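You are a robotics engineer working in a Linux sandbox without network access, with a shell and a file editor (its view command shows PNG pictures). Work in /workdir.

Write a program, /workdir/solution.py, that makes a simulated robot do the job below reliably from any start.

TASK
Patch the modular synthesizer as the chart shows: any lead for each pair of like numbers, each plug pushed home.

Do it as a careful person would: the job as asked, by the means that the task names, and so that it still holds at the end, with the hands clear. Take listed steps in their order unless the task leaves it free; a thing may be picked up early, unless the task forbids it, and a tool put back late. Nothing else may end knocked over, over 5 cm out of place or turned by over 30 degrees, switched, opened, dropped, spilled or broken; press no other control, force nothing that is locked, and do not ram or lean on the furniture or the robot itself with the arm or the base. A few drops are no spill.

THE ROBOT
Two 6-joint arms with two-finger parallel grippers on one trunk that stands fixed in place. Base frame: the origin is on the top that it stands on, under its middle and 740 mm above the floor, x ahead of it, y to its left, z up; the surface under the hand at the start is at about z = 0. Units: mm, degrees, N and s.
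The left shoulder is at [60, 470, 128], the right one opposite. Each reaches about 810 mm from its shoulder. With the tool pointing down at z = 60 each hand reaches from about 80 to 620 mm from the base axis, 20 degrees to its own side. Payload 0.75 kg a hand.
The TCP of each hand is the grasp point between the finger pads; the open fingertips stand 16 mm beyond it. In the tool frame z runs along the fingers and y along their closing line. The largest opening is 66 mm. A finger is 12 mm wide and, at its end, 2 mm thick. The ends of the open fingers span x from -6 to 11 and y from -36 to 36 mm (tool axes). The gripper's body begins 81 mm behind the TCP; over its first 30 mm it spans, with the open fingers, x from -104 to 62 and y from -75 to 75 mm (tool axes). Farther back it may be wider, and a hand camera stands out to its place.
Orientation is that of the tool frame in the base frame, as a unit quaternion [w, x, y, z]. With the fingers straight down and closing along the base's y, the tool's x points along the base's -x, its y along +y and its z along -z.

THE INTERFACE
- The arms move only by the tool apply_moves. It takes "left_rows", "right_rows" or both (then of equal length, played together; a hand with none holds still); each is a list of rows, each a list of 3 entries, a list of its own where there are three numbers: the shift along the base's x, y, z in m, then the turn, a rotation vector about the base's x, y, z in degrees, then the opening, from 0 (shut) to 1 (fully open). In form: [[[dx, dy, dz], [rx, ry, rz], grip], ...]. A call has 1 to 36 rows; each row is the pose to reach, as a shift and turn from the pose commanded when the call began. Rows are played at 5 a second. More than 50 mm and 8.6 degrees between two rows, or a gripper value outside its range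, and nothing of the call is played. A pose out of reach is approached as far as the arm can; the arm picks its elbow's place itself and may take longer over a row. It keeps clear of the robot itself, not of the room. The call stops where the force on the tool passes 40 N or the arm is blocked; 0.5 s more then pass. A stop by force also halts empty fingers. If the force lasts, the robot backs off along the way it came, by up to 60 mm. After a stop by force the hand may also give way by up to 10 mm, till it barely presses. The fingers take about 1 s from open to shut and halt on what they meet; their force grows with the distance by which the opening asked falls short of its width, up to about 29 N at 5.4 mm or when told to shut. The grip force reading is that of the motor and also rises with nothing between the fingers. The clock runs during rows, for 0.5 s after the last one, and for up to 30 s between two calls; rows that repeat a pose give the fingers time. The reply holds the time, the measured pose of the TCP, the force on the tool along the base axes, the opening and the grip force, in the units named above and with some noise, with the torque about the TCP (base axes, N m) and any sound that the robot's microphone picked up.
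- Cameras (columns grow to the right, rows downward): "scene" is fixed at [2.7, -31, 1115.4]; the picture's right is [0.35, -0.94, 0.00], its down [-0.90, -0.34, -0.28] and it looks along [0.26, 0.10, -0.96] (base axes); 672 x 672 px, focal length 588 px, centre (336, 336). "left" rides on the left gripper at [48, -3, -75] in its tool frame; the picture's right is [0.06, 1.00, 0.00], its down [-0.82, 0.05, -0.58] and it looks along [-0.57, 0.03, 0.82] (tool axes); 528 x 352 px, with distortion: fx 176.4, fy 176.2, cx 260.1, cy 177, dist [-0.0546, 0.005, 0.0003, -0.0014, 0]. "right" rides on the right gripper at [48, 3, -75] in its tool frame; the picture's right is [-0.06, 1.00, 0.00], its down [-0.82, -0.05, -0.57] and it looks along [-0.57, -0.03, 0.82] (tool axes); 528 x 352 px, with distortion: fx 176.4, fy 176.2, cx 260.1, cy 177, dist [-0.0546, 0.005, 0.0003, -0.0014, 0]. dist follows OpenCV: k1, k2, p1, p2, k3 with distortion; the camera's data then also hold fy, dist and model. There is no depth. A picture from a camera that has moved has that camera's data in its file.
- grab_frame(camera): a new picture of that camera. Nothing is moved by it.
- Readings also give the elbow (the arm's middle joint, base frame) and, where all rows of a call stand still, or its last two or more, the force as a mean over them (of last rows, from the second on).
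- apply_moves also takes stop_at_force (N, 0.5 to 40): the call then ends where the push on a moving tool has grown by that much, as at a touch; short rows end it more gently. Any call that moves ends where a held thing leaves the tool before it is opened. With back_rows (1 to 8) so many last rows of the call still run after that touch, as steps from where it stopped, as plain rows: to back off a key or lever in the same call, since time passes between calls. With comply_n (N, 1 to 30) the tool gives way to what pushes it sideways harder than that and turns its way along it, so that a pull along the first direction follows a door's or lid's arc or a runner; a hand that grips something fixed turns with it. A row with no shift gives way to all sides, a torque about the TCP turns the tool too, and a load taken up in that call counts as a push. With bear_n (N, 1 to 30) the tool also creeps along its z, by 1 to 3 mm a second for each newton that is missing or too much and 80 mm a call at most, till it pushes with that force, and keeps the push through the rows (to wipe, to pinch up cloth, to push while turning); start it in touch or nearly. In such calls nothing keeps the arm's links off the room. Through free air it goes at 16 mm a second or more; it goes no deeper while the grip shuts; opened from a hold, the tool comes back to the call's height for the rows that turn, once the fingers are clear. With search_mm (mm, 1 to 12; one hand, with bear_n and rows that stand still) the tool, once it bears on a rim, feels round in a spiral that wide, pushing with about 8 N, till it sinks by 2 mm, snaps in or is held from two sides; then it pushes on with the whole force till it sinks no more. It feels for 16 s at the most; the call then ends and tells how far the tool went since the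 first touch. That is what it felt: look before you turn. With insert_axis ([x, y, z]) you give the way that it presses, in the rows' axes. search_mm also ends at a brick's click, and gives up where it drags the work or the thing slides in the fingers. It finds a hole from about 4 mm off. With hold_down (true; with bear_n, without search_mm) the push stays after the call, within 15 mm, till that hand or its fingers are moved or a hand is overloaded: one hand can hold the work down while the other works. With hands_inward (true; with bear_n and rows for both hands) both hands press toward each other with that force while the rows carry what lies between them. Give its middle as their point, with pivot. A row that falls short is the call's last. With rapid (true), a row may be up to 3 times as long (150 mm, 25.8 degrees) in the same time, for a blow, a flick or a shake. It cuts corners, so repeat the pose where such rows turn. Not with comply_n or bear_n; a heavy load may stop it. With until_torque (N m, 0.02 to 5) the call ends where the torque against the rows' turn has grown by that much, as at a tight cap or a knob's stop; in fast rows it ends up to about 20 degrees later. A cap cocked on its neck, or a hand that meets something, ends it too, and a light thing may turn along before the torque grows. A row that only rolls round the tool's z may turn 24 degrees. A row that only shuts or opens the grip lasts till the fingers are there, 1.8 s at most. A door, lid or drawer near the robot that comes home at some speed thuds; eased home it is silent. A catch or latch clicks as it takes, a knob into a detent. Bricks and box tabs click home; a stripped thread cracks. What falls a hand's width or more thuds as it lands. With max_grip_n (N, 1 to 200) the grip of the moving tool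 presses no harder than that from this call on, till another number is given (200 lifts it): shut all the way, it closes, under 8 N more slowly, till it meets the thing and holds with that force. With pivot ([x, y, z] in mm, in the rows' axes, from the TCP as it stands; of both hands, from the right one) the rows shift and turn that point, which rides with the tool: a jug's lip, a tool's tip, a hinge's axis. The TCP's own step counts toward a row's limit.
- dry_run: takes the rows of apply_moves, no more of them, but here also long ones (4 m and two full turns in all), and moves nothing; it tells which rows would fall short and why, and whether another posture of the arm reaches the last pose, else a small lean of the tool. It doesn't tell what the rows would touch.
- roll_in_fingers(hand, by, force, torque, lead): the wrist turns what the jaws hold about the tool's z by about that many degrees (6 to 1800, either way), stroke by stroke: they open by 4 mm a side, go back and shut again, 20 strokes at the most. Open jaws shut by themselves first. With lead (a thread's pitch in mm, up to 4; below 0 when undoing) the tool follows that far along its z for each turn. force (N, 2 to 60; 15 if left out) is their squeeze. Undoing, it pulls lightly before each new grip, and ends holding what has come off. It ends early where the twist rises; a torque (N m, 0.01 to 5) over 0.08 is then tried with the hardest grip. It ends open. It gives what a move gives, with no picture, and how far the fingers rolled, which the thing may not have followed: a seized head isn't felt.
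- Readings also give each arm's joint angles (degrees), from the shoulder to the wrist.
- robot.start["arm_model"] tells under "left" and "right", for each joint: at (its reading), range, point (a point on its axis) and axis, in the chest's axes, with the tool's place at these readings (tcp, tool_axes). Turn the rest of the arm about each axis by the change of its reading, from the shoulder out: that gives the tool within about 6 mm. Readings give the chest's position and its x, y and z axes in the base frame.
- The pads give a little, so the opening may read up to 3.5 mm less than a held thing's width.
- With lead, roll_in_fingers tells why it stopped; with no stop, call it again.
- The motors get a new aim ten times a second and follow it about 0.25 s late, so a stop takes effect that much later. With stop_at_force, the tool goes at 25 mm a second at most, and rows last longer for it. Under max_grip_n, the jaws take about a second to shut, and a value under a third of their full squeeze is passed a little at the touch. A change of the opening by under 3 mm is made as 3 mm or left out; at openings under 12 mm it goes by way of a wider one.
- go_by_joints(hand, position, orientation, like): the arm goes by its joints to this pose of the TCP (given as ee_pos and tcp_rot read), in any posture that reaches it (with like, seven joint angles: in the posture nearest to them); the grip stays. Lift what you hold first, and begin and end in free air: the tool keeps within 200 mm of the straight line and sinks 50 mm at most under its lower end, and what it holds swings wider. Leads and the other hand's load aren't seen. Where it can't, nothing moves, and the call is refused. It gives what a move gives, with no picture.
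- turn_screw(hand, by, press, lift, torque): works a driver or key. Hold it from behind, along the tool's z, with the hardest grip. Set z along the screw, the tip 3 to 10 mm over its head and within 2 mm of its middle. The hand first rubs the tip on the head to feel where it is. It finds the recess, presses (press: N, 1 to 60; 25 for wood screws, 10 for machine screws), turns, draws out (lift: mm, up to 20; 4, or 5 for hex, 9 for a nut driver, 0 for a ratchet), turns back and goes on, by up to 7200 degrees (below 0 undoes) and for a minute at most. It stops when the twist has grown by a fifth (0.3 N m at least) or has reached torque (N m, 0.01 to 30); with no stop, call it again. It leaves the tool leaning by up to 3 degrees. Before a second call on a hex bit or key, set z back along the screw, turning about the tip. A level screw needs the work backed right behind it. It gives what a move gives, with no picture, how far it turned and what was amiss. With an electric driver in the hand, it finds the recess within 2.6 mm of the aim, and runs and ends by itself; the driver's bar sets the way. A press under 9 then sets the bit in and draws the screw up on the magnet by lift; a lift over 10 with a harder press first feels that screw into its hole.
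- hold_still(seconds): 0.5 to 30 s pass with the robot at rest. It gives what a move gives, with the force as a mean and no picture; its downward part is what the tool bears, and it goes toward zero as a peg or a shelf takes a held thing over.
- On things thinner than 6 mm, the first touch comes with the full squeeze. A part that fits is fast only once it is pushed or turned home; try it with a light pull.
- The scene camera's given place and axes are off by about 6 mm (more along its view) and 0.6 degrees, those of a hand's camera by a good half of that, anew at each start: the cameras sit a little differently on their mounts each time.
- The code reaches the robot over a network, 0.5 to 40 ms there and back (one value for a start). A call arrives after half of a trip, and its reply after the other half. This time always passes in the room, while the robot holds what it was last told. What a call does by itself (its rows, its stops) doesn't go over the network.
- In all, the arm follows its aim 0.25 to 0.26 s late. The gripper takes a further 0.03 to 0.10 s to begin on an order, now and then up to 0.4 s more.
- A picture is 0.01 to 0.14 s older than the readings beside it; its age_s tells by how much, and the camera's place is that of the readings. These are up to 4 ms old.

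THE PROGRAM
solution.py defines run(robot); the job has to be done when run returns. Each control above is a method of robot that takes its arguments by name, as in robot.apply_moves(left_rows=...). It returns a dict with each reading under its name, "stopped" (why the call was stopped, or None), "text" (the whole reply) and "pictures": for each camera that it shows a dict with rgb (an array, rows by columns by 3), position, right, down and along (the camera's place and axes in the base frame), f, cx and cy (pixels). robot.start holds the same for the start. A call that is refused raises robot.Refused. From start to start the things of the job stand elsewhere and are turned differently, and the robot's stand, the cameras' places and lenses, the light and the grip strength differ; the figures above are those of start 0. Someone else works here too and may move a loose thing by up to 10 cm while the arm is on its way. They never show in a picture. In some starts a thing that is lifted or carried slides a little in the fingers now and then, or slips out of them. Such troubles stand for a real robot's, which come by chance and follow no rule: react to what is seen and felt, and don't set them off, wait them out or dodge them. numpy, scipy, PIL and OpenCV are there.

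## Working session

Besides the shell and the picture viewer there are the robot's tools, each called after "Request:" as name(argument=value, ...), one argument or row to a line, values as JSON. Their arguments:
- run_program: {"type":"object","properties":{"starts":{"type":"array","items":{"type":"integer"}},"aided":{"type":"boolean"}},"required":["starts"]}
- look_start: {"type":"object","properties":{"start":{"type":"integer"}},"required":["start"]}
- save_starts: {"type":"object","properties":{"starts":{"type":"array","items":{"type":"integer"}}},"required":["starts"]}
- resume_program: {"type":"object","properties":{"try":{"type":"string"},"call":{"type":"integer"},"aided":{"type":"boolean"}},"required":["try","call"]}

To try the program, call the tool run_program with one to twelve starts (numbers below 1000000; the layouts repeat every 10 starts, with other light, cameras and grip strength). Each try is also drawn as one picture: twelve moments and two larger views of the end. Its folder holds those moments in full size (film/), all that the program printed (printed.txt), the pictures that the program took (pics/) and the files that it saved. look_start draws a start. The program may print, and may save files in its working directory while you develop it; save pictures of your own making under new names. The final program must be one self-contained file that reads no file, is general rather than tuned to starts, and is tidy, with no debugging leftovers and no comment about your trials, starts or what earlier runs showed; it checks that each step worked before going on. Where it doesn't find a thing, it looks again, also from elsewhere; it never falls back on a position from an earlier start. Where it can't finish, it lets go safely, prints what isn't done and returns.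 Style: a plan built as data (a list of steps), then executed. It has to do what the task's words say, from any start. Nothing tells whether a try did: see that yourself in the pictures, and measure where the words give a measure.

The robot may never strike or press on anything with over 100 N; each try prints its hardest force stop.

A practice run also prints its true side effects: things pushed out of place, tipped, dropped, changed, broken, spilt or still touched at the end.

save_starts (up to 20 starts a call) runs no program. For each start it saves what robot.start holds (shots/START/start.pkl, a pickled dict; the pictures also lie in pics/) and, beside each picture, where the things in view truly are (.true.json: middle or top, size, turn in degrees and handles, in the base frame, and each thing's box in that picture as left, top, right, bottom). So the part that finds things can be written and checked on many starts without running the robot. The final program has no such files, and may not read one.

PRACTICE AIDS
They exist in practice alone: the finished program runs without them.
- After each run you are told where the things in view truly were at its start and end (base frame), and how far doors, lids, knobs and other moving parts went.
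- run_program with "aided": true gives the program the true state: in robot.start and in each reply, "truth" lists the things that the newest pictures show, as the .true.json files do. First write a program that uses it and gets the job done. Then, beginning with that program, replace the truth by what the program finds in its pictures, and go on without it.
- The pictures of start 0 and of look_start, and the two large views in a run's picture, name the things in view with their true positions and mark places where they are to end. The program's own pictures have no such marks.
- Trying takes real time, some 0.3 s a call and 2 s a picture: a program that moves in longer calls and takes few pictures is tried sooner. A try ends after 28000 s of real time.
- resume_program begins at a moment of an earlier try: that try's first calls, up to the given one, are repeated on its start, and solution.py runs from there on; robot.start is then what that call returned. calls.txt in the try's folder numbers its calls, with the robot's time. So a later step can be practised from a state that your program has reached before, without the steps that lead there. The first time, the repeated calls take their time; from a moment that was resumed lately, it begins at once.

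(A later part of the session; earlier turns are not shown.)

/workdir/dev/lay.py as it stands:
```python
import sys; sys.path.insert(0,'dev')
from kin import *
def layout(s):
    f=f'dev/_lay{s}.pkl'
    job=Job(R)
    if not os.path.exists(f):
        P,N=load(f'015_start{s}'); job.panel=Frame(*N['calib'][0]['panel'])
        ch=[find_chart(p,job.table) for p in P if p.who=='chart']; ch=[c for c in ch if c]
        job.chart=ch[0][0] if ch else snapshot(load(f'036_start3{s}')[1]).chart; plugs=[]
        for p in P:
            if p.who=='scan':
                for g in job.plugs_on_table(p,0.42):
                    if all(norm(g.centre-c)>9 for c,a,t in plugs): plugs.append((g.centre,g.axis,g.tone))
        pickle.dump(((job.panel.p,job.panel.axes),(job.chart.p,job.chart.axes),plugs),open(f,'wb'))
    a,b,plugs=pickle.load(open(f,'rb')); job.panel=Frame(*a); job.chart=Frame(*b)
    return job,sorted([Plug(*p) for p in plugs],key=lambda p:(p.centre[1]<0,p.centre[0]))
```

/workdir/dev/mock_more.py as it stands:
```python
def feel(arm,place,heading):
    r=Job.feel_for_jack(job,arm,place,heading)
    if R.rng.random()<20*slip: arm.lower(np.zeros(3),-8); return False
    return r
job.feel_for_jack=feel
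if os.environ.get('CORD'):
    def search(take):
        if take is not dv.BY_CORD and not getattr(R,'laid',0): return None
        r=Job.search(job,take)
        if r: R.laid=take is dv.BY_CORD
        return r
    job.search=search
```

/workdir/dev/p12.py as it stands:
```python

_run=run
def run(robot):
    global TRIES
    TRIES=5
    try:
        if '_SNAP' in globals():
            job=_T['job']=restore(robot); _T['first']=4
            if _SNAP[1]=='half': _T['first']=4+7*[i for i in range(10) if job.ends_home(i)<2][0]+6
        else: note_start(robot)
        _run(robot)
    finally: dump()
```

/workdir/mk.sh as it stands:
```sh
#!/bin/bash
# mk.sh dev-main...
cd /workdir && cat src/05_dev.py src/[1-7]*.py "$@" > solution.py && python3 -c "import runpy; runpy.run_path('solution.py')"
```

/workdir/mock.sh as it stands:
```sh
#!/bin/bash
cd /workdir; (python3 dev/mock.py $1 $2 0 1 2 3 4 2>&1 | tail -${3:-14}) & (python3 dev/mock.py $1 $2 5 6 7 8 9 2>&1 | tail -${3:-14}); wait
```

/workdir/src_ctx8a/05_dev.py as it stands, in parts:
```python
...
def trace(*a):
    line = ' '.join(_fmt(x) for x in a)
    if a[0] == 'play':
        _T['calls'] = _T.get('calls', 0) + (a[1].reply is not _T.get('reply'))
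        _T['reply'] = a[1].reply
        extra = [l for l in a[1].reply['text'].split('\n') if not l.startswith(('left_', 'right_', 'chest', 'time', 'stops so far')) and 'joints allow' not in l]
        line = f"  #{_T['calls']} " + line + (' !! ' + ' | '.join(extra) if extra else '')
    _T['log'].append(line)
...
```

```bash
cd /workdir && CORD=1 ./mock.sh 0.0 0 30| grep -v 'Not done'; ./mock.sh 0.012 3 30 | grep -vE 'Not done'
```

```text
Giving up: no free lead is to be had.
0 0 seated 18 t 1500 slips 0 laid 9 room 5.0 take_lead/search/search/pick/feel_down/lower/nudge/play gap 41.0 check_panel/travel
    SETBACKtake_lead9nofreeleadistobehad
    SETBACKtake_lead9nofreeleadistobehad
1 1 seated 20 t 1306 slips 0 laid 10 room 35.0 take_lead/lay/lay_out/go/travel gap 39.0 check_panel/travel
Giving up: no free lead is to be had.
2 2 seated 18 t 1499 slips 0 laid 9 room 36.0 take_lead/lay/lay_out/go/travel gap 41.0 check_panel/travel
    SETBACKtake_lead9nofreeleadistobehad
    SETBACKtake_lead9nofreeleadistobehad
3 3 seated 20 t 1312 slips 0 laid 10 room 29.0 take_lead/lay/lay_out/go/travel gap 40.0 check_panel/travel
4 4 seated 20 t 1313 slips 0 laid 10 room 31.0 take_lead/lay/lay_out/go/travel gap 39.0 check_panel/travel
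5 5 seated 20 t 1309 slips 0 laid 10 room 19.0 take_lead/search/search/pick/go/travel gap 39.0 check_panel/travel
Giving up: no free lead is to be had.
6 6 seated 16 t 1359 slips 0 laid 8 room 32.0 take_lead/lay/lay_out/go/travel gap 42.0 check_panel/travel
    SETBACKtake_lead8nofreeleadistobehad
    SETBACKtake_lead8nofreeleadistobehad
7 7 seated 20 t 1300 slips 0 laid 10 room 38.0 take_lead/lay/lay_out/go/travel gap 39.0 check_panel/travel
8 8 seated 20 t 1321 slips 0 laid 10 room 7.0 take_lead/search/search/pick/feel_down/lower/nudge/play gap 39.0 check_panel/travel
Giving up: no free lead is to be had.
9 9 seated 18 t 1499 slips 0 laid 9 room 32.0 take_lead/lay/lay_out/go/travel gap 39.0 check_panel/travel
    SETBACKtake_lead9nofreeleadistobehad
    SETBACKtake_lead9nofreeleadistobehad
0 3 seated 20 t 1568 slips 8 laid 0 room 23.0 recover/grip/play gap 41.0 check_panel/travel
1 4 seated 20 t 1343 slips 13 laid 0 room 23.0 recover/grip/play gap 39.0 check_panel/travel
2 5 seated 20 t 1690 slips 15 laid 0 room -36.0 recover/grip/play gap 41.0 check_panel/travel
3 6 seated 20 t 1655 slips 13 laid 0 room 24.0 recover/grip/play gap 40.0 check_panel/travel
4 7 seated 20 t 1534 slips 6 laid 0 room 20.0 recover/grip/play gap 39.0 check_panel/travel
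5 8 seated 20 t 1489 slips 6 laid 1 room 23.0 recover/grip/play gap 39.0 check_panel/travel
Giving up: no free lead is to be had.
6 9 seated 18 t 2293 slips 5 laid 1 room 24.0 recover/grip/play gap 42.0 check_panel/travel
7 10 seated 20 t 1458 slips 7 laid 0 room -24.0 recover/grip/play gap 39.0 check_panel/travel
Giving up: a plug does not find its jack.
8 11 seated 9 t 900 slips 5 laid 0 room 6.0 take_lead/search/pick/feel_down/lower/nudge/play gap 39.0 check_panel/travel
9 12 seated 20 t 1573 slips 12 laid 0 room 11.0 recover/grip/play gap 39.0 check_panel/travel
```

```bash
cd /workdir && python3 dev/mock.py 0.012 3 8 | tail -3; grep -E 'SETBACK|SLIP|peck|seated' /tmp/mock.txt | tail -50 | cut -c1-120 | awk 'NR%3==0 || /SETBACK|SLIP|seated/'; sed -n 6,45p dev/mock.py | cut -c1-220
```

```text
Not done: the lead between jack 1 of row 2 and jack 5 of row 2
Not done: the lead between jack 2 of row 2 and jack 10 of row 2
8 11 seated 9 t 900 slips 5 laid 0 room 6.0 take_lead/search/pick/feel_down/lower/nudge/play gap 39.0 check_panel/travel
seated 3 True
peck [0.0, 0.0] [-0.02, -0.93, -4.7] [0.0, 0.0, 0.0]
seated 4 True
SETBACK plug_first 1 a plug does not find its jack
seated 6 True
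peck [0.0, 0.0] [-0.37, 1.04, -4.7] [0.0, 0.0, 0.0]
SETBACK plug_second 1 a plug does not find its jack
SETBACK plug_second 1 a plug does not find its jack
SLIP left ['check_holds', 'show_hold', 'travel']
SETBACK check_holds 1 an arm was held up
peck [0.0, 0.0] [-0.02, -1.06, -4.7] [0.0, 0.0, 0.0]
seated 6 True
SETBACK plug_second 1 a plug does not find its jack
SLIP left ['plug_second', 'plug_in', 'bear', 'push', 'press', 'play']
seated 5 True
SLIP right ['take_other_end', 'take_hanging', 'find_hanging', 'calm', 'go', 'travel']
SETBACK take_other_end 2 an arm was held up
peck [0.0, 0.0] [-0.01, -1.23, -4.69] [0.0, 0.0, 0.0]
seated 8 True
seated 7 True
seated 0 True
peck [0.0, 0.0] [-0.21, -0.8, -4.71] [0.0, 0.0, 0.0]
seated 2 True
SLIP right ['take_other_end', 'take_hanging', 'find_hanging', 'calm', 'go', 'travel']
SETBACK take_other_end 4 an arm was held up
SETBACK plug_first 4 a plug does not find its jack
peck [0.0, 0.0] [-0.6, 1.34, -4.67] [0.0, 0.0, 0.0]
SETBACK plug_first 4 a plug does not find its jack
SLIP left ['check_holds', 'show_hold', 'travel']
SETBACK check_holds 4 an arm was held up
SETBACK plug_first 4 a plug does not find its jack
peck [0.0, 0.0] [-0.65, 1.29, -4.68] [0.0, 0.0, 0.0]
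SETBACK plug_first 4 a plug does not find its jack
seated 1 True
SETBACK plug_second 4 a plug does not find its jack
peck [0.0, 0.0] [-0.2, -0.76, -4.71] [0.0, 0.0, 0.0]
SETBACK plug_second 4 a plug does not find its jack
class Mock:
    class Refused(Exception): pass
    def __init__(s,n,slip,seed):
        s.start=pickle.load(open(f'shots/{n}/start.pkl','rb')); s.rng=np.random.default_rng(seed); s.slip=slip
        s.t=0; s.job=None; s.w={k:66. for k in SIDES}; s.room=(99,''); s.gap=(999,'')
        a={k:Arm(s,k) for k in SIDES}; s.m={k:a[k].model for k in SIDES}; s.q={k:a[k].q for k in SIDES}; s.c={k:s.m[k].forward(a[k].command) for k in SIDES}
    def reply(s,**k):
        r=dict(time=s.t,stopped=None,text=''); r.update(k)
        for k in SIDES: r.update({k+'_joint angles':np.insert(s.q[k],2,0),k+'_ee_pos':s.m[k].forward(s.q[k]).p,k+'_grip_width':s.w[k],k+'_force':[0,0,0]})
        return r
    def apply_moves(s,**rows):
        extra={}; who=[f.name for f in traceback.extract_stack()]; j=s.job; tr={}
        for k in SIDES:
            R=rows.get(k+'_rows')
            if not R: continue
            assert len(R)<=36; m=s.m[k]; c=s.c[k]; n=len(R); qs=[]
            for r in R:
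                new=Frame(c.p+1000*np.array(r[0]),turn(r[1])@c.axes)
                assert norm(new.p-s.c[k].p)<=50 and norm(turn_vector(new.axes@s.c[k].axes.T))<=8.6
                s.c[k]=new; q=m.inverse(new); q=q+SAG*m.load(q); s.q[k]=np.clip(s.q[k],q-FRICTION,q+FRICTION); qs.append(s.q[k])
            mm=j.arms[k].model
            if 'bear' in who:
                P=j.arms[k].pose; P.p[2]=j.panel.p[2]+(60 if 'pull_out' in who else 22); s.q[k]=mm.joints_for(P); qs=[s.q[k]]*n
                if s.rng.random()>20*s.slip: extra['heard']='snap'
            P=mm.true_pose(np.array(qs)); tr[k]=P.p[:,None]+HAND@np.swapaxes(P.axes,1,2)
            if not {'plug_in','pull_out'}&set(who): s.room=min(s.room,(j.off_things(tr[k]).min().round(),'/'.join(who[4:-2])))
            g=R[-1][2]*66
            s.w[k]=g if g>0 else (9. if s.w[k]>5 else 0.)
            if s.w[k]==9 and s.rng.random()<s.slip:
                s.w[k]=0.; extra['stopped']='lost'; trace('SLIP',k,who[4:-2])
                if 9 not in s.w.values() and len(j.plugged)%2==0: s.plugs.append(s.last)
        if j.panel is not None:
            for k in SIDES: tr.setdefault(k,j.arms[k].pose.out(HAND)[None])
            s.gap=min(s.gap,(norm(tr['left'][::3,::3,None]-tr['right'][::3,None,::3]).min().round(),'/'.join(who[4:-2])))
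        s.t+=n*.2+.5
        return s.reply(**extra)
    def dry_run(s,**k): return dict(text='')
    def grab_frame(s,camera): return s.reply(pictures=s.start['pictures'])
def trial(n,slip=0,seed=0,real=False):
    J,plugs=layout(n); R=Mock(n,slip,seed); job=R.job=Job(R); dv._T.update(log=[],pics=[],notes={})
```

```bash
cd /workdir && cp -r src src_ctx9a && ./mk.sh dev/p12.py
```

```text
(no output)
```

Request:
run_program(
  starts=[90,91,92,93,94,95,96,97,98,99],
)

```text
start 90: the program ran to its end; ended at 1526 s after 1173 calls; force stops 0; side effects: none; picture: runs/047_start90/film.png
truly, at the start (base frame, mm): red patch lead middle [206.0, 391.0, 2.0]; red plug middle [173.0, 282.0, 3.0], turned 168.0 degrees; red plug middle [206.0, 285.0, 3.0], turned 167.0 degrees; orange patch lead middle [245.0, 397.0, 0.0]; orange plug middle [247.0, 290.0, 3.0], turned 39.0 degrees; orange plug middle [277.0, 289.0, 3.0], turned -178.0 degrees; yellow patch lead middle [315.0, 416.0, 0.0]; yellow plug middle [311.0, 306.0, 3.0], turned 21.0 degrees; yellow plug middle [343.0, 310.0, 3.0], turned 36.0 degrees; green patch lead middle [374.0, 411.0, 0.0]; green plug middle [371.0, 301.0, 3.0], turned 160.0 degrees; green plug middle [404.0, 305.0, 3.0], turned 172.0 degrees; blue patch lead middle [512.0, 447.0, 0.0]; blue plug middle [474.0, 344.0, 3.0], turned 74.0 degrees; blue plug middle [507.0, 337.0, 3.0], turned 14.0 degrees; purple patch lead middle [209.0, -331.0, 0.0]
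truly, at the end (base frame, mm): red patch lead middle [311.0, -33.0, 89.0]; red plug middle [222.0, -8.0, 59.0], turned 78.0 degrees; red plug middle [309.0, -111.0, 59.0], turned -116.0 degrees; orange patch lead middle [351.0, -47.0, 79.0]; orange plug middle [284.0, -52.0, 59.0], turned -153.0 degrees; orange plug middle [297.0, -82.0, 59.0], turned -129.0 degrees; yellow patch lead middle [267.0, 157.0, 90.0]; yellow plug middle [197.0, 154.0, 59.0], turned -157.0 degrees; yellow plug middle [222.0, 96.0, 59.0], turned -95.0 degrees; green patch lead middle [259.0, 120.0, 97.0]; green plug middle [210.0, 125.0, 59.0], turned -162.0 degrees; green plug middle [185.0, 80.0, 59.0], turned -72.0 degrees; blue patch lead middle [275.0, 35.0, 94.0]; blue plug middle [198.0, 50.0, 59.0], turned -168.0 degrees; blue plug middle [235.0, -38.0, 59.0], turned -90.0 degrees; purple patch lead middle [299.0, 79.0, 85.0]

start 91: the program ran to its end; ended at 1308 s after 1020 calls; force stops 0; side effects: none; picture: runs/047_start91/film.png
truly, at the start (base frame, mm): red patch lead middle [284.0, 354.0, -2.0]; red plug middle [252.0, 249.0, 0.0], turned 145.0 degrees; red plug middle [285.0, 244.0, 0.0], turned 15.0 degrees; orange patch lead middle [352.0, 374.0, -2.0]; orange plug middle [327.0, 266.0, 0.0], turned 10.0 degrees; orange plug middle [360.0, 264.0, 0.0], turned 25.0 degrees; yellow patch lead middle [398.0, 331.0, -2.0]; yellow plug middle [390.0, 221.0, 0.0], turned 19.0 degrees; yellow plug middle [423.0, 223.0, 0.0], turned 34.0 degrees; green patch lead middle [485.0, 343.0, -2.0]; green plug middle [462.0, 235.0, 0.0], turned 155.0 degrees; green plug middle [495.0, 233.0, 0.0], turned 158.0 degrees; blue patch lead middle [601.0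, 336.0, -2.0]; blue plug middle [573.0, 230.0, 0.0], turned 80.0 degrees; blue plug middle [605.0, 226.0, 0.0], turned 19.0 degrees; purple patch lead middle [261.0, -398.0, -1.0]
truly, at the end (base frame, mm): red patch lead middle [334.0, 11.0, 82.0]; red plug middle [275.0, 40.0, 56.0], turned 166.0 degrees; red plug middle [267.0, 9.0, 56.0], turned -145.0 degrees; orange patch lead middle [357.0, 87.0, 86.0]; orange plug middle [302.0, 132.0, 56.0], turned 161.0 degrees; orange plug middle [284.0, 71.0, 56.0], turned -149.0 degrees; yellow patch lead middle [324.0, 57.0, 92.0]; yellow plug middle [293.0, 102.0, 56.0], turned 156.0 degrees; yellow plug middle [246.0, 82.0, 56.0], turned -140.0 degrees; green patch lead middle [262.0, -104.0, 96.0]; green plug middle [202.0, -72.0, 56.0], turned 158.0 degrees; green plug middle [193.0, -103.0, 56.0], turned -136.0 degrees; blue patch lead middle [259.0, -20.0, 109.0]; blue plug middle [255.0, 113.0, 56.0], turned 159.0 degrees; blue plug middle [184.0, -134.0, 56.0], turned -147.0 degrees; purple patch lead middle [317.0, -52.0, 84.0]

start 92: the program ran to its end; ended at 1655 s after 1166 calls; force stops 0; side effects: none; picture: runs/047_start92/film.png
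truly, at the start (base frame, mm): red patch lead middle [214.0, 218.0, -7.0]; red plug middle [186.0, 123.0, -4.0], turned 67.0 degrees; red plug middle [215.0, 107.0, -4.0], turned 116.0 degrees; orange patch lead middle [249.0, 351.0, -7.0]; orange plug middle [233.0, 242.0, -4.0], turned 6.0 degrees; orange plug middle [266.0, 242.0, -4.0], turned 38.0 degrees; yellow patch lead middle [328.0, 351.0, -7.0]; yellow plug middle [324.0, 241.0, -4.0], turned 21.0 degrees; yellow plug middle [357.0, 245.0, -4.0], turned 36.0 degrees; green patch lead middle [397.0, 396.0, -7.0]; green plug middle [400.0, 286.0, -4.0], turned 169.0 degrees; green plug middle [433.0, 292.0, -4.0], turned 172.0 degrees; blue patch lead middle [514.0, 391.0, -7.0]; blue plug middle [518.0, 282.0, -4.0], turned 96.0 degrees; blue plug middle [550.0, 288.0, -4.0], turned 36.0 degrees; purple patch lead middle [266.0, -293.0, -7.0]
truly, at the end (base frame, mm): red patch lead middle [380.0, 74.0, 80.0]; red plug middle [325.0, 60.0, 52.0], turned -157.0 degrees; red plug middle [327.0, 28.0, 52.0], turned -109.0 degrees; orange patch lead middle [397.0, -20.0, 85.0]; orange plug middle [330.0, -4.0, 52.0], turned -168.0 degrees; orange plug middle [333.0, -36.0, 52.0], turned -149.0 degrees; yellow patch lead middle [345.0, 95.0, 102.0]; yellow plug middle [277.0, 152.0, 52.0], turned 177.0 degrees; yellow plug middle [288.0, 25.0, 52.0], turned -131.0 degrees; green patch lead middle [383.0, 135.0, 80.0]; green plug middle [317.0, 156.0, 52.0], turned 178.0 degrees; green plug middle [322.0, 92.0, 52.0], turned -105.0 degrees; blue patch lead middle [375.0, -49.0, 90.0]; blue plug middle [290.0, -7.0, 52.0], turned -176.0 degrees; blue plug middle [340.0, -131.0, 52.0], turned -109.0 degrees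; purple patch lead middle [402.0, -81.0, 84.0]

start 93: the program ran to its end; ended at 1359 s after 1036 calls; force stops 0; side effects: none; picture: runs/047_start93/film.png
truly, at the start (base frame, mm): red patch lead middle [154.0, 302.0, -1.0]; red plug middle [82.0, 218.0, 2.0], turned 121.0 degrees; orange patch lead middle [278.0, 376.0, -1.0]; orange plug middle [273.0, 266.0, 2.0], turned 21.0 degrees; orange plug middle [306.0, 269.0, 2.0], turned 35.0 degrees; yellow patch lead middle [373.0, 409.0, -1.0]; yellow plug middle [348.0, 301.0, 2.0], turned 11.0 degrees; yellow plug middle [381.0, 299.0, 2.0], turned 25.0 degrees; green patch lead middle [435.0, 364.0, -1.0]; green plug middle [422.0, 255.0, 2.0], turned 161.0 degrees; green plug middle [455.0, 256.0, 2.0], turned 163.0 degrees; blue patch lead middle [523.0, 398.0, -1.0]; blue plug middle [489.0, 293.0, 2.0], turned 77.0 degrees; blue plug middle [522.0, 288.0, 2.0], turned 17.0 degrees; purple patch lead middle [104.0, -288.0, -1.0]; purple plug middle [148.0, -187.0, 2.0], turned -23.0 degrees
truly, at the end (base frame, mm): red patch lead middle [337.0, 42.0, 89.0]; red plug middle [280.0, 80.0, 58.0], turned 157.0 degrees; red plug middle [270.0, 50.0, 58.0], turned -170.0 degrees; orange patch lead middle [317.0, -10.0, 88.0]; orange plug middle [259.0, 19.0, 58.0], turned 163.0 degrees; orange plug middle [249.0, -11.0, 58.0], turned -131.0 degrees; yellow patch lead middle [282.0, -42.0, 95.0]; yellow plug middle [222.0, 33.0, 58.0], turned 158.0 degrees; yellow plug middle [217.0, -101.0, 58.0], turned -149.0 degrees; green patch lead middle [262.0, -52.0, 101.0]; green plug middle [200.0, -28.0, 58.0], turned 152.0 degrees; green plug middle [190.0, -58.0, 58.0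], turned -130.0 degrees; blue patch lead middle [315.0, 108.0, 103.0]; blue plug middle [274.0, 184.0, 58.0], turned 168.0 degrees; blue plug middle [232.0, 63.0, 58.0], turned -128.0 degrees; purple patch lead middle [290.0, -86.0, 86.0]

start 94: the program ran to its end; ended at 1406 s after 1094 calls; force stops 0; side effects: none; picture: runs/047_start94/film.png
truly, at the start (base frame, mm): red patch lead middle [177.0, 304.0, -3.0]; red plug middle [109.0, 218.0, -2.0], turned 164.0 degrees; red plug middle [134.0, 209.0, -3.0], turned 164.0 degrees; orange patch lead middle [245.0, 349.0, -5.0]; orange plug middle [257.0, 249.0, -3.0], turned -5.0 degrees; orange plug middle [294.0, 243.0, -3.0], turned 32.0 degrees; yellow patch lead middle [366.0, 347.0, -5.0]; yellow plug middle [353.0, 239.0, -3.0], turned 175.0 degrees; yellow plug middle [384.0, 239.0, -3.0], turned 10.0 degrees; green patch lead middle [397.0, 392.0, -5.0]; green plug middle [410.0, 288.0, -3.0], turned -33.0 degrees; green plug middle [446.0, 288.0, -3.0], turned -169.0 degrees; blue patch lead middle [561.0, 351.0, -6.0]; blue plug middle [536.0, 244.0, -3.0], turned 81.0 degrees; blue plug middle [569.0, 241.0, -3.0], turned 21.0 degrees; purple patch lead middle [193.0, -331.0, -6.0]
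truly, at the end (base frame, mm): red patch lead middle [334.0, 18.0, 72.0]; red plug middle [284.0, 51.0, 52.0], turned -11.0 degrees; red plug middle [279.0, 19.0, 52.0], turned -74.0 degrees; orange patch lead middle [301.0, -71.0, 92.0]; orange plug middle [249.0, -138.0, 52.0], turned 55.0 degrees; orange plug middle [233.0, -5.0, 52.0], turned -14.0 degrees; yellow patch lead middle [360.0, 105.0, 77.0]; yellow plug middle [302.0, 145.0, 52.0], turned 161.0 degrees; yellow plug middle [291.0, 82.0, 52.0], turned -104.0 degrees; green patch lead middle [331.0, 74.0, 78.0]; green plug middle [296.0, 114.0, 52.0], turned 171.0 degrees; green plug middle [251.0, 89.0, 52.0], turned -129.0 degrees; blue patch lead middle [273.0, -11.0, 103.0]; blue plug middle [257.0, 121.0, 52.0], turned 155.0 degrees; blue plug middle [210.0, -130.0, 52.0], turned -137.0 degrees; purple patch lead middle [335.0, -37.0, 82.0]

start 95: the program ran to its end; ended at 1848 s after 1304 calls; force stops 0; side effects: none; picture: runs/047_start95/film.png
truly, at the start (base frame, mm): red patch lead middle [275.0, 324.0, -3.0]; red plug middle [205.0, 239.0, -1.0], turned -32.0 degrees; red plug middle [234.0, 222.0, -1.0], turned -32.0 degrees; orange patch lead middle [295.0, 316.0, 1.0]; orange plug middle [301.0, 205.0, -1.0], turned 3.0 degrees; orange plug middle [337.0, 223.0, -1.0], turned 30.0 degrees; yellow patch lead middle [438.0, 326.0, -2.0]; yellow plug middle [369.0, 236.0, -1.0], turned 149.0 degrees; yellow plug middle [402.0, 225.0, -1.0], turned 148.0 degrees; green patch lead middle [473.0, 342.0, 2.0]; green plug middle [441.0, 237.0, -1.0], turned 178.0 degrees; green plug middle [476.0, 233.0, -1.0], turned 176.0 degrees; blue patch lead middle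 [506.0, 346.0, -2.0]; blue plug middle [506.0, 239.0, -1.0], turned 14.0 degrees; blue plug middle [547.0, 240.0, -1.0], turned 13.0 degrees; purple patch lead middle [189.0, -370.0, -3.0]
truly, at the end (base frame, mm): red patch lead middle [319.0, 37.0, 85.0]; red plug middle [255.0, 30.0, 55.0], turned -162.0 degrees; red plug middle [262.0, -1.0, 55.0], turned -107.0 degrees; orange patch lead middle [299.0, 115.0, 79.0]; orange plug middle [249.0, 62.0, 55.0], turned 171.0 degrees; orange plug middle [236.0, 124.0, 55.0], turned 9.0 degrees; yellow patch lead middle [291.0, 67.0, 91.0]; yellow plug middle [243.0, 93.0, 55.0], turned 178.0 degrees; yellow plug middle [210.0, 54.0, 55.0], turned -103.0 degrees; green patch lead middle [315.0, -88.0, 120.0]; green plug middle [293.0, -158.0, 55.0], turned -8.0 degrees; green plug middle [229.0, -40.0, 55.0], turned 172.0 degrees; blue patch lead middle [287.0, -11.0, 99.0]; blue plug middle [235.0, -72.0, 55.0], turned 44.0 degrees; blue plug middle [216.0, 22.0, 55.0], turned 18.0 degrees; purple patch lead middle [337.0, -39.0, 89.0]

start 96: the program ran to its end; ended at 1309 s after 1007 calls; force stops 0; side effects: none; picture: runs/047_start96/film.png
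truly, at the start (base frame, mm): red patch lead middle [136.0, 235.0, -3.0]; red plug middle [103.0, 130.0, -1.0], turned 144.0 degrees; red plug middle [136.0, 125.0, -1.0], turned 14.0 degrees; orange patch lead middle [284.0, 380.0, -3.0]; orange plug middle [247.0, 276.0, -1.0], turned 4.0 degrees; orange plug middle [279.0, 270.0, -1.0], turned 18.0 degrees; yellow patch lead middle [340.0, 403.0, -3.0]; yellow plug middle [322.0, 294.0, -1.0], turned 14.0 degrees; yellow plug middle [355.0, 294.0, -1.0], turned 29.0 degrees; green patch lead middle [399.0, 391.0, -3.0]; green plug middle [389.0, 281.0, -1.0], turned 161.0 degrees; green plug middle [422.0, 283.0, -1.0], turned 165.0 degrees; blue patch lead middle [466.0, 437.0, -3.0]; blue plug middle [470.0, 327.0, -1.0], turned 97.0 degrees; blue plug middle [503.0, 333.0, -1.0], turned 36.0 degrees; purple patch lead middle [187.0, -247.0, -3.0]
truly, at the end (base frame, mm): red patch lead middle [371.0, 73.0, 84.0]; red plug middle [307.0, 92.0, 55.0], turned 176.0 degrees; red plug middle [306.0, 60.0, 55.0], turned -141.0 degrees; orange patch lead middle [357.0, -18.0, 78.0]; orange plug middle [303.0, -4.0, 55.0], turned -92.0 degrees; orange plug middle [305.0, 28.0, 55.0], turned 171.0 degrees; yellow patch lead middle [375.0, 155.0, 85.0]; yellow plug middle [311.0, 187.0, 55.0], turned 167.0 degrees; yellow plug middle [309.0, 124.0, 55.0], turned -132.0 degrees; green patch lead middle [351.0, 123.0, 92.0]; green plug middle [310.0, 156.0, 55.0], turned -179.0 degrees; green plug middle [269.0, 125.0, 55.0], turned -126.0 degrees; blue patch lead middle [331.0, 46.0, 93.0]; blue plug middle [267.0, 93.0, 55.0], turned 166.0 degrees; blue plug middle [263.0, -3.0, 55.0], turned -115.0 degrees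; purple patch lead middle [367.0, -55.0, 83.0]

start 97: the program ran to its end; ended at 1599 s after 1214 calls; force stops 0; side effects: none; picture: runs/047_start97/film.png
truly, at the start (base frame, mm): red patch lead middle [218.0, 350.0, 3.0]; red plug middle [154.0, 256.0, 5.0], turned 150.0 degrees; red plug middle [187.0, 248.0, 5.0], turned 150.0 degrees; orange patch lead middle [261.0, 328.0, 3.0]; orange plug middle [260.0, 216.0, 5.0], turned -178.0 degrees; orange plug middle [290.0, 225.0, 5.0], turned -172.0 degrees; yellow patch lead middle [364.0, 360.0, 3.0]; yellow plug middle [357.0, 249.0, 5.0], turned -176.0 degrees; yellow plug middle [386.0, 255.0, 5.0], turned -176.0 degrees; green patch lead middle [409.0, 360.0, 4.0]; green plug middle [424.0, 254.0, 5.0], turned -167.0 degrees; green plug middle [455.0, 258.0, 5.0], turned -162.0 degrees; blue patch lead middle [568.0, 382.0, 2.0]; blue plug middle [500.0, 295.0, 5.0], turned 56.0 degrees; blue plug middle [529.0, 279.0, 5.0], turned -4.0 degrees; purple patch lead middle [218.0, -327.0, 2.0]
truly, at the end (base frame, mm): red patch lead middle [393.0, 21.0, 92.0]; red plug middle [326.0, 22.0, 61.0], turned -172.0 degrees; red plug middle [332.0, -9.0, 61.0], turned -126.0 degrees; orange patch lead middle [342.0, 62.0, 107.0]; orange plug middle [269.0, 109.0, 61.0], turned -174.0 degrees; orange plug middle [293.0, -16.0, 61.0], turned -106.0 degrees; yellow patch lead middle [375.0, 105.0, 87.0]; yellow plug middle [308.0, 117.0, 61.0], turned -177.0 degrees; yellow plug middle [320.0, 54.0, 61.0], turned -84.0 degrees; green patch lead middle [313.0, -40.0, 121.0]; green plug middle [322.0, -174.0, 61.0], turned -97.0 degrees; green plug middle [275.0, 78.0, 61.0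], turned -169.0 degrees; blue patch lead middle [388.0, -81.0, 98.0]; blue plug middle [299.0, -48.0, 61.0], turned -171.0 degrees; blue plug middle [362.0, -166.0, 61.0], turned -113.0 degrees; purple patch lead middle [406.0, -44.0, 93.0]

start 98: the program ran to its end; ended at 1575 s after 1151 calls; force stops 0; side effects: none; picture: runs/047_start98/film.png
truly, at the start (base frame, mm): red patch lead middle [213.0, 331.0, -3.0]; red plug middle [138.0, 251.0, -1.0], turned 118.0 degrees; red plug middle [165.0, 232.0, -1.0], turned -12.0 degrees; orange patch lead middle [362.0, 405.0, -3.0]; orange plug middle [317.0, 304.0, -1.0], turned -1.0 degrees; orange plug middle [349.0, 296.0, -1.0], turned 14.0 degrees; yellow patch lead middle [416.0, 390.0, -3.0]; yellow plug middle [389.0, 284.0, -1.0], turned 9.0 degrees; yellow plug middle [422.0, 281.0, -1.0], turned 24.0 degrees; green patch lead middle [497.0, 271.0, -3.0]; green plug middle [414.0, 198.0, -1.0], turned 119.0 degrees; green plug middle [439.0, 177.0, -1.0], turned 122.0 degrees; blue patch lead middle [603.0, 383.0, -3.0]; blue plug middle [585.0, 274.0, -1.0], turned 85.0 degrees; blue plug middle [618.0, 274.0, -1.0], turned 25.0 degrees; purple patch lead middle [100.0, -256.0, -3.0]
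truly, at the end (base frame, mm): red patch lead middle [332.0, 64.0, 83.0]; red plug middle [271.0, 89.0, 55.0], turned 171.0 degrees; red plug middle [266.0, 58.0, 55.0], turned -157.0 degrees; orange patch lead middle [345.0, 148.0, 85.0]; orange plug middle [285.0, 184.0, 55.0], turned 172.0 degrees; orange plug middle [275.0, 121.0, 55.0], turned -140.0 degrees; yellow patch lead middle [318.0, 118.0, 91.0]; yellow plug middle [280.0, 153.0, 55.0], turned 173.0 degrees; yellow plug middle [236.0, 127.0, 55.0], turned -114.0 degrees; green patch lead middle [295.0, -32.0, 93.0]; green plug middle [222.0, 32.0, 55.0], turned 175.0 degrees; green plug middle [243.0, -101.0, 55.0], turned -139.0 degrees; blue patch lead middle [300.0, 121.0, 97.0]; blue plug middle [245.0, 190.0, 55.0], turned 173.0 degrees; blue plug middle [226.0, 63.0, 55.0], turned -137.0 degrees; purple patch lead middle [324.0, 3.0, 86.0]

start 99: the program ran to its end; ended at 1296 s after 992 calls; force stops 0; side effects: none; picture: runs/047_start99/film.png
truly, at the start (base frame, mm): red patch lead middle [183.0, 334.0, 3.0]; red plug middle [125.0, 241.0, 5.0], turned 130.0 degrees; red plug middle [155.0, 228.0, 5.0], turned 0.0 degrees; orange patch lead middle [252.0, 367.0, 3.0]; orange plug middle [208.0, 266.0, 5.0], turned 0.0 degrees; orange plug middle [240.0, 258.0, 5.0], turned 16.0 degrees; yellow patch lead middle [406.0, 332.0, 3.0]; yellow plug middle [370.0, 228.0, 5.0], turned 5.0 degrees; yellow plug middle [402.0, 222.0, 5.0], turned 20.0 degrees; green patch lead middle [464.0, 347.0, 3.0]; green plug middle [438.0, 240.0, 5.0], turned 153.0 degrees; green plug middle [471.0, 238.0, 5.0], turned 156.0 degrees; blue patch lead middle [543.0, 391.0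, 3.0]; blue plug middle [519.0, 284.0, 5.0], turned 82.0 degrees; blue plug middle [552.0, 281.0, 5.0], turned 22.0 degrees; purple patch lead middle [85.0, -233.0, 3.0]
truly, at the end (base frame, mm): red patch lead middle [393.0, 21.0, 92.0]; red plug middle [331.0, 47.0, 61.0], turned 167.0 degrees; red plug middle [326.0, 15.0, 61.0], turned -147.0 degrees; orange patch lead middle [382.0, -49.0, 90.0]; orange plug middle [321.0, -16.0, 61.0], turned 164.0 degrees; orange plug middle [316.0, -48.0, 61.0], turned -158.0 degrees; yellow patch lead middle [376.0, 69.0, 99.0]; yellow plug middle [340.0, 111.0, 61.0], turned 170.0 degrees; yellow plug middle [296.0, 85.0, 61.0], turned -141.0 degrees; green patch lead middle [345.0, -13.0, 113.0]; green plug middle [277.0, -42.0, 61.0], turned -86.0 degrees; green plug middle [291.0, 53.0, 61.0], turned 171.0 degrees; blue patch lead middle [359.0, 77.0, 103.0]; blue plug middle [305.0, 148.0, 61.0], turned 159.0 degrees; blue plug middle [286.0, 22.0, 61.0], turned -133.0 degrees; purple patch lead middle [372.0, -86.0, 94.0]
```

```bash
cd /workdir && cat sm.sh; ./sm.sh 047 150 8; cat runs/047_*/printed.txt; grep -h '^alone' runs/047*/trace.txt | sort -k2 -n | tail -4
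```

```text
#!/bin/bash
# sm.sh RUN: one summary per start
for d in /workdir/runs/$1*; do f=$d/trace.txt
echo "== ${d##*/} done $(grep -c 'SNAP.*done' $f) pecks $(grep -c ^peck $f) hangs $(grep -c '^hangs' $f) rock $(grep -cE '^push (21|24|28) ' $f) nosnap $(grep -c '^seated.*False' $f) anew $(grep -c ^ANEW $f) picks $(grep -c '^pick [0-9]' $f) noway $(grep -c '^pick no' $f)"
grep -E '^(SETBACK|END)|!!' $f | sed -E 's# ?\|? ?head pan, tilt: \[[^]]*\] ?\|?##' | grep -vE '!! ?(heard: snap)?$' | sed -E 's/ play .*!!//' | cut -c1-${2:-150} | uniq -c | cut -c6- | head -${3:-12}; done
== 047_start90 done 10 pecks 27 hangs 13 rock 27 nosnap 0 anew 1 picks 11 noway 0
 1   #65 heard: thud | stopped in row 13 (left hand): the held thing left the tool; the commanded pose is now the measured one
 1 SETBACK take_lead 0 an arm was held up
 1 SETBACK plug_second 7 a plug does not find its jack
== 047_start91 done 10 pecks 23 hangs 10 rock 23 nosnap 0 anew 0 picks 10 noway 0
== 047_start92 done 10 pecks 20 hangs 11 rock 27 nosnap 0 anew 0 picks 10 noway 0
== 047_start93 done 10 pecks 26 hangs 10 rock 22 nosnap 0 anew 0 picks 10 noway 0
 1   #264 right hand out of reach, approached as far as the arm can: row 17 (row 17: the arm would meet the robot's body; short by 3.0 mm and 1.0 degrees
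 1   #267 right hand out of reach, approached as far as the arm can: row 1 (row 1: the arm would meet the robot's body; short by 9.0 mm and 2.0 degrees)
== 047_start94 done 10 pecks 26 hangs 10 rock 28 nosnap 0 anew 0 picks 10 noway 0
 1   #531 heard: thud
 1   #532 heard: thud
== 047_start95 done 10 pecks 20 hangs 10 rock 29 nosnap 0 anew 0 picks 15 noway 0
 2   #868 heard: thud, thud
== 047_start96 done 10 pecks 22 hangs 10 rock 27 nosnap 0 anew 0 picks 10 noway 0
== 047_start97 done 10 pecks 26 hangs 11 rock 21 nosnap 0 anew 0 picks 12 noway 0
 1 SETBACK take_other_end 2 the fingers have missed the hanging plug
== 047_start98 done 10 pecks 20 hangs 13 rock 26 nosnap 0 anew 0 picks 11 noway 0
 1   #719 left hand out of reach, approached as far as the arm can: row 7 (row 7: the arm would meet the robot's body; short by 4.0 mm and 1.0 degrees)
 1   #722 left hand out of reach, approached as far as the arm can: row 1 (row 1: the arm would meet the robot's body; short by 13.0 mm and 0.0 degrees)
== 047_start99 done 10 pecks 20 hangs 10 rock 24 nosnap 0 anew 0 picks 10 noway 0
alone 0.12
alone 0.12
alone 0.17
alone 0.17
```

```bash
cd /workdir && sed -n '/#52 /,/#72 /p' runs/047_start90/trace.txt | cut -c1-190; echo; grep -n -B48 'SETBACK plug_second' runs/047_start90/trace.txt | grep -vE 'play|aim' | cut -c1-200; grep -n -A60 'SETBACK plug_second' runs/047_start90/trace.txt | grep -vE 'play|aim' | cut -c1-200
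```

```text
  #52 play left t=73.4 at [349.4, 0.1, 254.3, -0.0, 64.8, 0.2] F [-1.33, 5.68, -1.29] w 66.1 [0.15, 0.56, -0.4, -0.33, -0.01, 0.51]
  #53 pic 24 left read_chart
  #54 play left t=76.2 at [261.9, 300.6, 231.5, -0.2, 0.6, -0.2] F [2.5, -2.1, 1.9] w 66.1 [0.03, -0.4, 0.54, 0.28, 0.38, 0.13]
glyphs 0.96 0.01
SNAP 54 chart
  #55 play left t=78.8 at [159.5, 219.9, 156.9, -10.0, -0.6, 0.3] F [0.42, -0.36, 1.76] w 66.1 [0.32, 0.11, 0.25, -0.3, 0.04, 0.46]
  #55 play right t=78.8 at [260.0, -300.5, 230.4, 0.1, -0.1, 0.1] F [-0.41, 0.8, 1.59] w 66.1 [0.01, 0.04, 0.46, -0.05, -0.19, 0.06]
  #56 pic 25 left search
plugs [173.69, 286.57, 0.84] [207.58, 290.13, 0.81]
  #58 play left t=83.9 at [178.1, 314.9, 37.1, 77.6, -37.5, 0.4] F [0.26, -0.61, 1.95] w 66.1 [-0.72, 1.08, 0.47, 0.91, -0.16, -1.65]
  #59 pic 26 left pick
pick 0.63 [173.25, 284.94, 3.38] [173.69, 286.57, 3.38] [77.75, -38.0, 0.0]
  #61 play left t=85.6 at [175.7, 295.3, 27.5, 78.4, -38.1, -0.0] F [0.83, 0.48, 2.19] w 18.7 [0.48, 0.64, 0.44, 0.13, -0.31, -0.15]
  #62 play left t=87.3 at [177.3, 292.8, 19.9, 79.2, -38.5, 0.3] F [1.68, 0.48, 11.98] w 18.7 [0.09, 1.11, 0.79, -0.01, -0.53, -1.7]
down left t=87.3 at [177.3, 292.8, 19.9, 79.2, -38.5, 0.3] F [1.68, 0.48, 11.98] w 18.7 [-1.77, -2.36, 6.87]
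  #63 play left t=88.2 at [177.5, 292.3, 20.2, 79.2, -38.6, 0.2] F [2.0, -5.7, 3.8] w 7.7 [-0.06, 0.03, 0.0, -0.19, 0.01, 0.1]
shut 7.70
  #64 play left t=92.2 at [158.3, 221.7, 155.7, -11.1, -0.4, 0.0] F [0.5, 0.0, -3.4] w 7.7 [0.1, -0.07, -1.14, -0.09, 0.55, 0.75]
  #65 play left t=95.8 at [312.3, 415.8, 373.5, -9.9, 23.5, 0.2] F [0.9, -0.8, 3.1] w 0.0 [-0.11, 4.24, -18.2, 0.08, 7.78, -0.59] !! heard: thud | stopped in row 13 (left hand): the held thi
SETBACK take_lead 0 an arm was held up
  #67 play left t=96.8 at [312.4, 415.8, 373.5, -9.9, 23.5, 0.3] F [1.41, -0.8, 2.44] w 0.0 [0.0, -0.01, 0.01, 0.0, 0.01, 0.0]
  #68 play right t=97.7 at [259.8, -300.6, 230.6, 0.1, -0.2, 0.1] F [-2.2, -2.4, -1.7] w 66.1 [-0.01, -0.01, 0.05, -0.01, -0.12, 0.0]
  #69 play left t=98.8 at [311.4, 415.6, 373.0, -9.9, 23.2, 0.1] F [0.2, -0.6, -1.0] w 22.0 [0.04, -0.01, -0.01, -0.17, -0.3, 0.0]
  #70 play right t=99.7 at [259.8, -300.6, 230.7, 0.1, -0.2, 0.1] F [-1.3, -1.8, -1.9] w 66.1 [-0.0, 0.01, 0.01, 0.0, -0.0, 0.0]
SNAP 70 recovered
  #71 play left t=102.9 at [159.5, 219.9, 157.3, -9.8, -0.4, 0.1] F [0.38, -0.73, 1.92] w 65.5 [0.27, 0.31, 0.15, -0.24, 0.21, 0.16]
  #71 play right t=102.9 at [259.9, -299.2, 230.6, 0.3, 0.2, 0.0] F [-0.22, -0.72, 0.45] w 66.1 [-0.05, 0.37, 0.46, 0.02, -0.04, 0.26]
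  #72 pic 27 left search

1391-peck [2.0, 0.0] [2.79, 0.96, -1.1] [-1.1, -3.1, 8.1]
1401-peck [-2.0, 0.5] [-2.46, 0.77, -1.02] [-0.9, -1.4, 7.1]
1414-peck [1.5, 0.0] [2.83, 0.29, -0.93] [-0.9, -3.8, 6.4]
1428-peck [0.0, 1.0] [0.36, 0.19, -1.25] [-1.7, -2.0, 6.8]
1430:SETBACK plug_second 7 a plug does not find its jack
1430:SETBACK plug_second 7 a plug does not find its jack
1435-SNAP 948 recovered
1438-  #950 pic 227 left show_hold
1441-  #952 pic 228 left show_hold
1444-  #954 pic 229 left show_hold
1445-  #955 pic 230 right show_hold
1446-hold 0.68 [7.2, -0.05] 0.12 51.39 9.20 
1447-aside right [0.59, 0.65, 0.64] [7.16, -1.35] [57.88, 61.24, 61.05] [-4.77, -5.58, -5.53]
1449-SNAP 956 both
1452-  #959 pic 231 right plug_in
1453-hold 0.73 [7.16, -1.79] -0.43 61.05 9.20 
1454-jack [0.0, -0.4, 0.0]
1469-peck [0.0, 0.0] [1.21, -0.46, -4.71] [0.6, -0.2, 5.2]
1471-push 10 [-0.76, 0.13, -4.02] -0.14 [1.67, 4.98, 7.12] None 
1473-push 19 [-0.74, 0.4, -9.47] 0.14 [-0.11, 1.75, 16.52] snap 
1475-push 21 [-0.86, 0.49, -10.95] 0.09 [-0.93, -1.82, 21.74] None 
1479-seated 16 True
1482-SNAP 978 done
1485-  #980 pic 232 left search
1486-plugs
1489-  #982 pic 233 right search
1490-plugs
```

```bash
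cd /workdir && grep -n -B12 -A34 'SETBACK' runs/047_start97/trace.txt | grep -vE 'aim' | cut -c1-170; ls runs/047_start97 runs/047_start97/film
```

```text
425-  #283 pic 70 left watch
426-  #284 pic 71 left watch
427-  #285 pic 72 left watch
428-hanging 0.66 0.72 0.71
429-hangs [-0.29, -2.86, 3.27] [-0.85, -2.01] 0.83 0.65 
430-alone 0.02
431-  #286 play left t=380.8 at [140.7, -17.6, 168.3, -60.0, 52.0, 19.4] F [1.3, 3.4, -0.6] w 66.0 [-0.04, 0.8, -1.09, 0.01, 0.4, -1.23]
432-  #287 play left t=382.3 at [160.5, -49.5, 171.2, -59.8, 52.2, 20.2] F [-0.57, 4.96, -0.72] w 66.0 [-0.29, 0.58, -0.38, 0.24, -0.4, -0.33]
433-settle [-0.03, 0.25, 0.63]
434-  #288 play left t=383.3 at [160.9, -50.0, 171.7, -59.9, 52.3, 20.5] F [-0.6, -1.2, 0.6] w 11.7 [0.0, -0.06, 0.07, 0.29, -0.03, 0.1]
435-shut 11.70
436-  #289 play left t=384.7 at [161.4, -49.9, 172.4, -59.9, 52.4, 20.8] F [0.5, 1.9, 0.7] w 65.7 [-0.03, -0.0, 0.02, 0.3, -0.19, 0.0]
437:SETBACK take_other_end 2 the fingers have missed the hanging plug
438-  #291 play left t=385.6 at [161.5, -49.8, 172.4, -59.9, 52.4, 20.8] F [-0.1, 1.8, -0.9] w 65.7 [0.01, 0.01, -0.01, -0.0, -0.01, 0.0]
439-  #292 play right t=386.5 at [134.5, -99.0, 464.8, 60.0, 35.4, 0.2] F [0.7, -1.1, -2.6] w 9.0 [0.0, 0.0, 0.0, 0.0, 0.0, 0.0]
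440-  #293 play left t=387.4 at [161.5, -49.8, 172.4, -59.9, 52.4, 20.8] F [-0.3, 2.9, -1.2] w 65.7 [0.0, 0.0, 0.0, 0.0, 0.0, 0.0]
441-  #294 play left t=388.3 at [161.8, -50.0, 180.0, -60.0, 52.4, 21.1] F [0.5, 0.3, -2.8] w 65.7 [0.0, -0.71, -0.55, 0.47, 0.2, -0.36]
442-SNAP 294 recovered
443-  #295 play right t=389.7 at [135.3, -98.1, 463.9, 60.1, 35.2, 0.3] F [-1.1, -3.7, -5.7] w 9.0 [-0.32, 0.55, -0.37, -0.06, 0.31, -0.47]
444-  #295 play left t=389.7 at [106.4, 49.7, 223.6, -60.1, 52.9, 0.1] F [0.2, -5.0, 0.6] w 65.7 [-0.15, -0.41, 0.5, -0.12, -0.58, 0.49]
445-  #296 play left t=393.1 at [177.1, -71.1, 207.9, -60.0, 66.1, -0.3] F [-0.91, 4.65, -0.06] w 0.0 [-0.18, 0.76, -0.47, 0.08, 0.01, -0.39]
446-  #297 play left t=397.4 at [140.2, -9.1, 203.4, -59.9, 66.2, -0.1] F [-0.1, -3.9, 1.2] w 0.0 [0.22, -1.35, 0.55, 1.48, 0.02, -1.53]
447-  #298 play left t=399.1 at [140.0, -7.4, 233.2, -60.1, 52.7, -0.1] F [-0.4, -0.13, -2.59] w 66.0 [-0.09, -0.69, -0.03, -0.76, -0.08, 0.62]
448-  #299 pic 73 left watch
449-  #300 pic 74 left watch
450-  #301 pic 75 left watch
451-  #302 play left t=401.3 at [201.9, 30.3, 243.5, -59.8, 52.9, 0.1] F [0.27, -4.75, 0.44] w 66.0 [-0.01, -0.3, 0.36, -0.12, -0.43, 0.06]
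452-  #303 pic 76 left watch
453-  #304 pic 77 left watch
454-  #305 pic 78 left watch
455-hanging 0.61 0.67 0.63
456-hangs [1.32, -2.57, 1.09] [-1.19, -2.0] 1.36 0.61 
457-alone 0.01
458-  #306 play left t=408.9 at [144.6, -17.7, 166.8, -59.9, 51.8, 19.8] F [0.7, 4.5, 0.1] w 66.0 [0.19, 0.73, -0.99, 0.31, 0.36, -0.99]
459-  #307 play left t=410.4 at [161.4, -50.2, 170.6, -60.3, 51.7, 20.1] F [-0.41, 4.79, -0.97] w 66.0 [-0.25, 0.68, -0.11, -0.33, -0.2, 0.57]
460-settle [-0.84, -0.72, 2.23]
461-  #308 play left t=411.5 at [162.1, -49.7, 168.5, -59.9, 51.9, 19.9] F [-0.24, -0.36, 2.16] w 66.0 [-0.21, 0.58, 0.36, 0.18, -0.04, -0.13]
462-settle [-0.06, -0.18, 0.1]
463-  #309 play left t=412.5 at [162.4, -50.0, 169.0, -60.0, 52.0, 20.2] F [0.9, 0.1, 0.8] w 8.7 [-0.0, -0.01, 0.01, 0.3, 0.01, 0.0]
464-shut 8.70
465-SNAP 309 one
466-  #310 play right t=414.4 at [180.1, -84.5, 314.8, 48.0, 41.9, -0.1] F [0.4, 3.5, 2.3] w 9.0 [-0.2, -0.73, 0.56, -0.07, -0.19, 0.3]
467-  #310 play left t=414.4 at [181.3, 83.1, 314.6, -48.0, 41.8, 0.3] F [0.0, 0.2, -2.6] w 8.7 [-0.06, -1.1, 0.08, 0.1, -0.1, -0.02]
468-  #311 play left t=416.1 at [291.3, 63.9, 223.4, -30.2, 49.7, -0.2] F [0.05, -0.01, 1.53] w 8.7 [0.18, 0.34, 0.57, -0.73, 0.43, 0.86]
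469-  #311 play right t=416.1 at [245.8, -50.5, 226.7, 40.0, 50.0, -0.1] F [-0.33, 0.37, 1.95] w 9.0 [-0.05, 0.71, 0.63, -0.43, -0.26, 0.8]
470-  #312 pic 79 left show_hold
471-  #313 play left t=417.5 at [282.6, 62.0, 256.9, -35.0, 60.0, 0.1] F [1.4, -4.39, 1.19] w 8.7 [-0.16, -0.03, 0.19, -0.27, -0.59, 0.43]
runs/047_start97:
calls.txt
film
film.png
log.pkl
pics
printed.txt
solution.py
trace.txt

runs/047_start97/film:
00_0s.png
01_48s.png
02_135s.png
03_202s.png
04_319s.png
05_478s.png
06_678s.png
07_804s.png
08_977s.png
09_1125s.png
10_1474s.png
11_1599s.png
```

```bash
cd /workdir && cat > dev/t76.py <<'E'
import re,glob,sys,numpy as np
rows=[]
for d in sorted(sum([glob.glob(f'runs/{a}*') for a in sys.argv[1:]],[])):
    cur=None
    for l in open(d+'/trace.txt'):
        if l.startswith('pick '): tilt=eval(re.findall(r'\[[^\]]*\]',l)[-1])
        if l.startswith('down'):
            m=re.findall(r'\[[^\]]*\]',l); cur=dict(d=d[5:],t=l.split()[2],off=eval(m[2]),F=eval(m[1])[2],tilt=tilt,w=None,aside=None,lost=0) if tilt[1]<-30 else None
            if cur: rows.append(cur)
        if cur and l.startswith('shut') and cur['w'] is None: cur['w']=float(l.split()[1])
        if cur and 'left the tool' in l: cur['lost']=1
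        if cur and l.startswith('aside') and cur['aside'] is None: cur['aside']=re.findall(r'\[[^\]]*\]',l)[1]
A=np.array([[*r['off'],r['F'],r['w']] for r in rows]); print(len(A)); print(np.percentile(A,[0,1,5,25,50,75,95,99,100],axis=0).T.round(1))
for r in rows:
    if r['off'][2]>3.6 or not 8.2<r['w']<9.9 or r['lost']: print(*r.values())
E
python3 dev/t76.py 044 046 047
```

```text
303
[[-3.8 -1.9 -1.4 -0.5  0.1  0.7  1.2  1.8  2.1]
 [-3.2 -2.5 -2.2 -0.6  0.2  1.2  2.5  3.1  3.9]
 [-1.  -0.7 -0.1  0.6  1.   1.3  2.5  5.2  9.7]
 [ 4.5  4.6  5.   5.8  6.7  8.6 12.6 14.6 16.2]
 [ 0.   7.7  8.6  8.8  8.9  9.1  9.2  9.3  9.4]]
044_start55 t=1005.8 [-0.71, 3.21, 4.65] 7.7 [-115.73, -38.0, 0.0] 8.7 [6.65, -2.54] 0
044_start72 t=1289.1 [-3.01, 0.26, 5.26] 7.06 [-100.91, -38.0, 0.0] 8.9 [6.9, -5.49] 0
046_start85 t=1069.5 [-1.03, 2.81, 4.05] 7.0 [-105.99, -38.0, 0.0] 8.6 [6.83, -3.64] 0
046_start87 t=844.2 [-0.23, 2.27, 0.45] 6.1 [89.79, -38.0, 0.0] 0.0 None 0
046_start87 t=1377.2 [-1.33, 1.66, 0.44] 10.0 [90.08, -38.0, 0.0] 0.0 None 0
047_start90 t=87.3 [-1.77, -2.36, 6.87] 11.98 [77.75, -38.0, 0.0] 7.7 None 1
047_start92 t=1535.2 [-1.2, -0.49, 5.48] 7.12 [-107.5, -38.0, 0.0] 8.6 [7.36, -3.76] 0
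047_start95 t=1737.6 [-0.39, 1.79, 3.64] 6.3 [-6.2, -38.0, 0.0] 9.2 [4.77, -4.57] 0
047_start97 t=1221.7 [-1.92, -3.15, 9.74] 14.6 [98.01, -38.0, 0.0] 0.0 None 0
```

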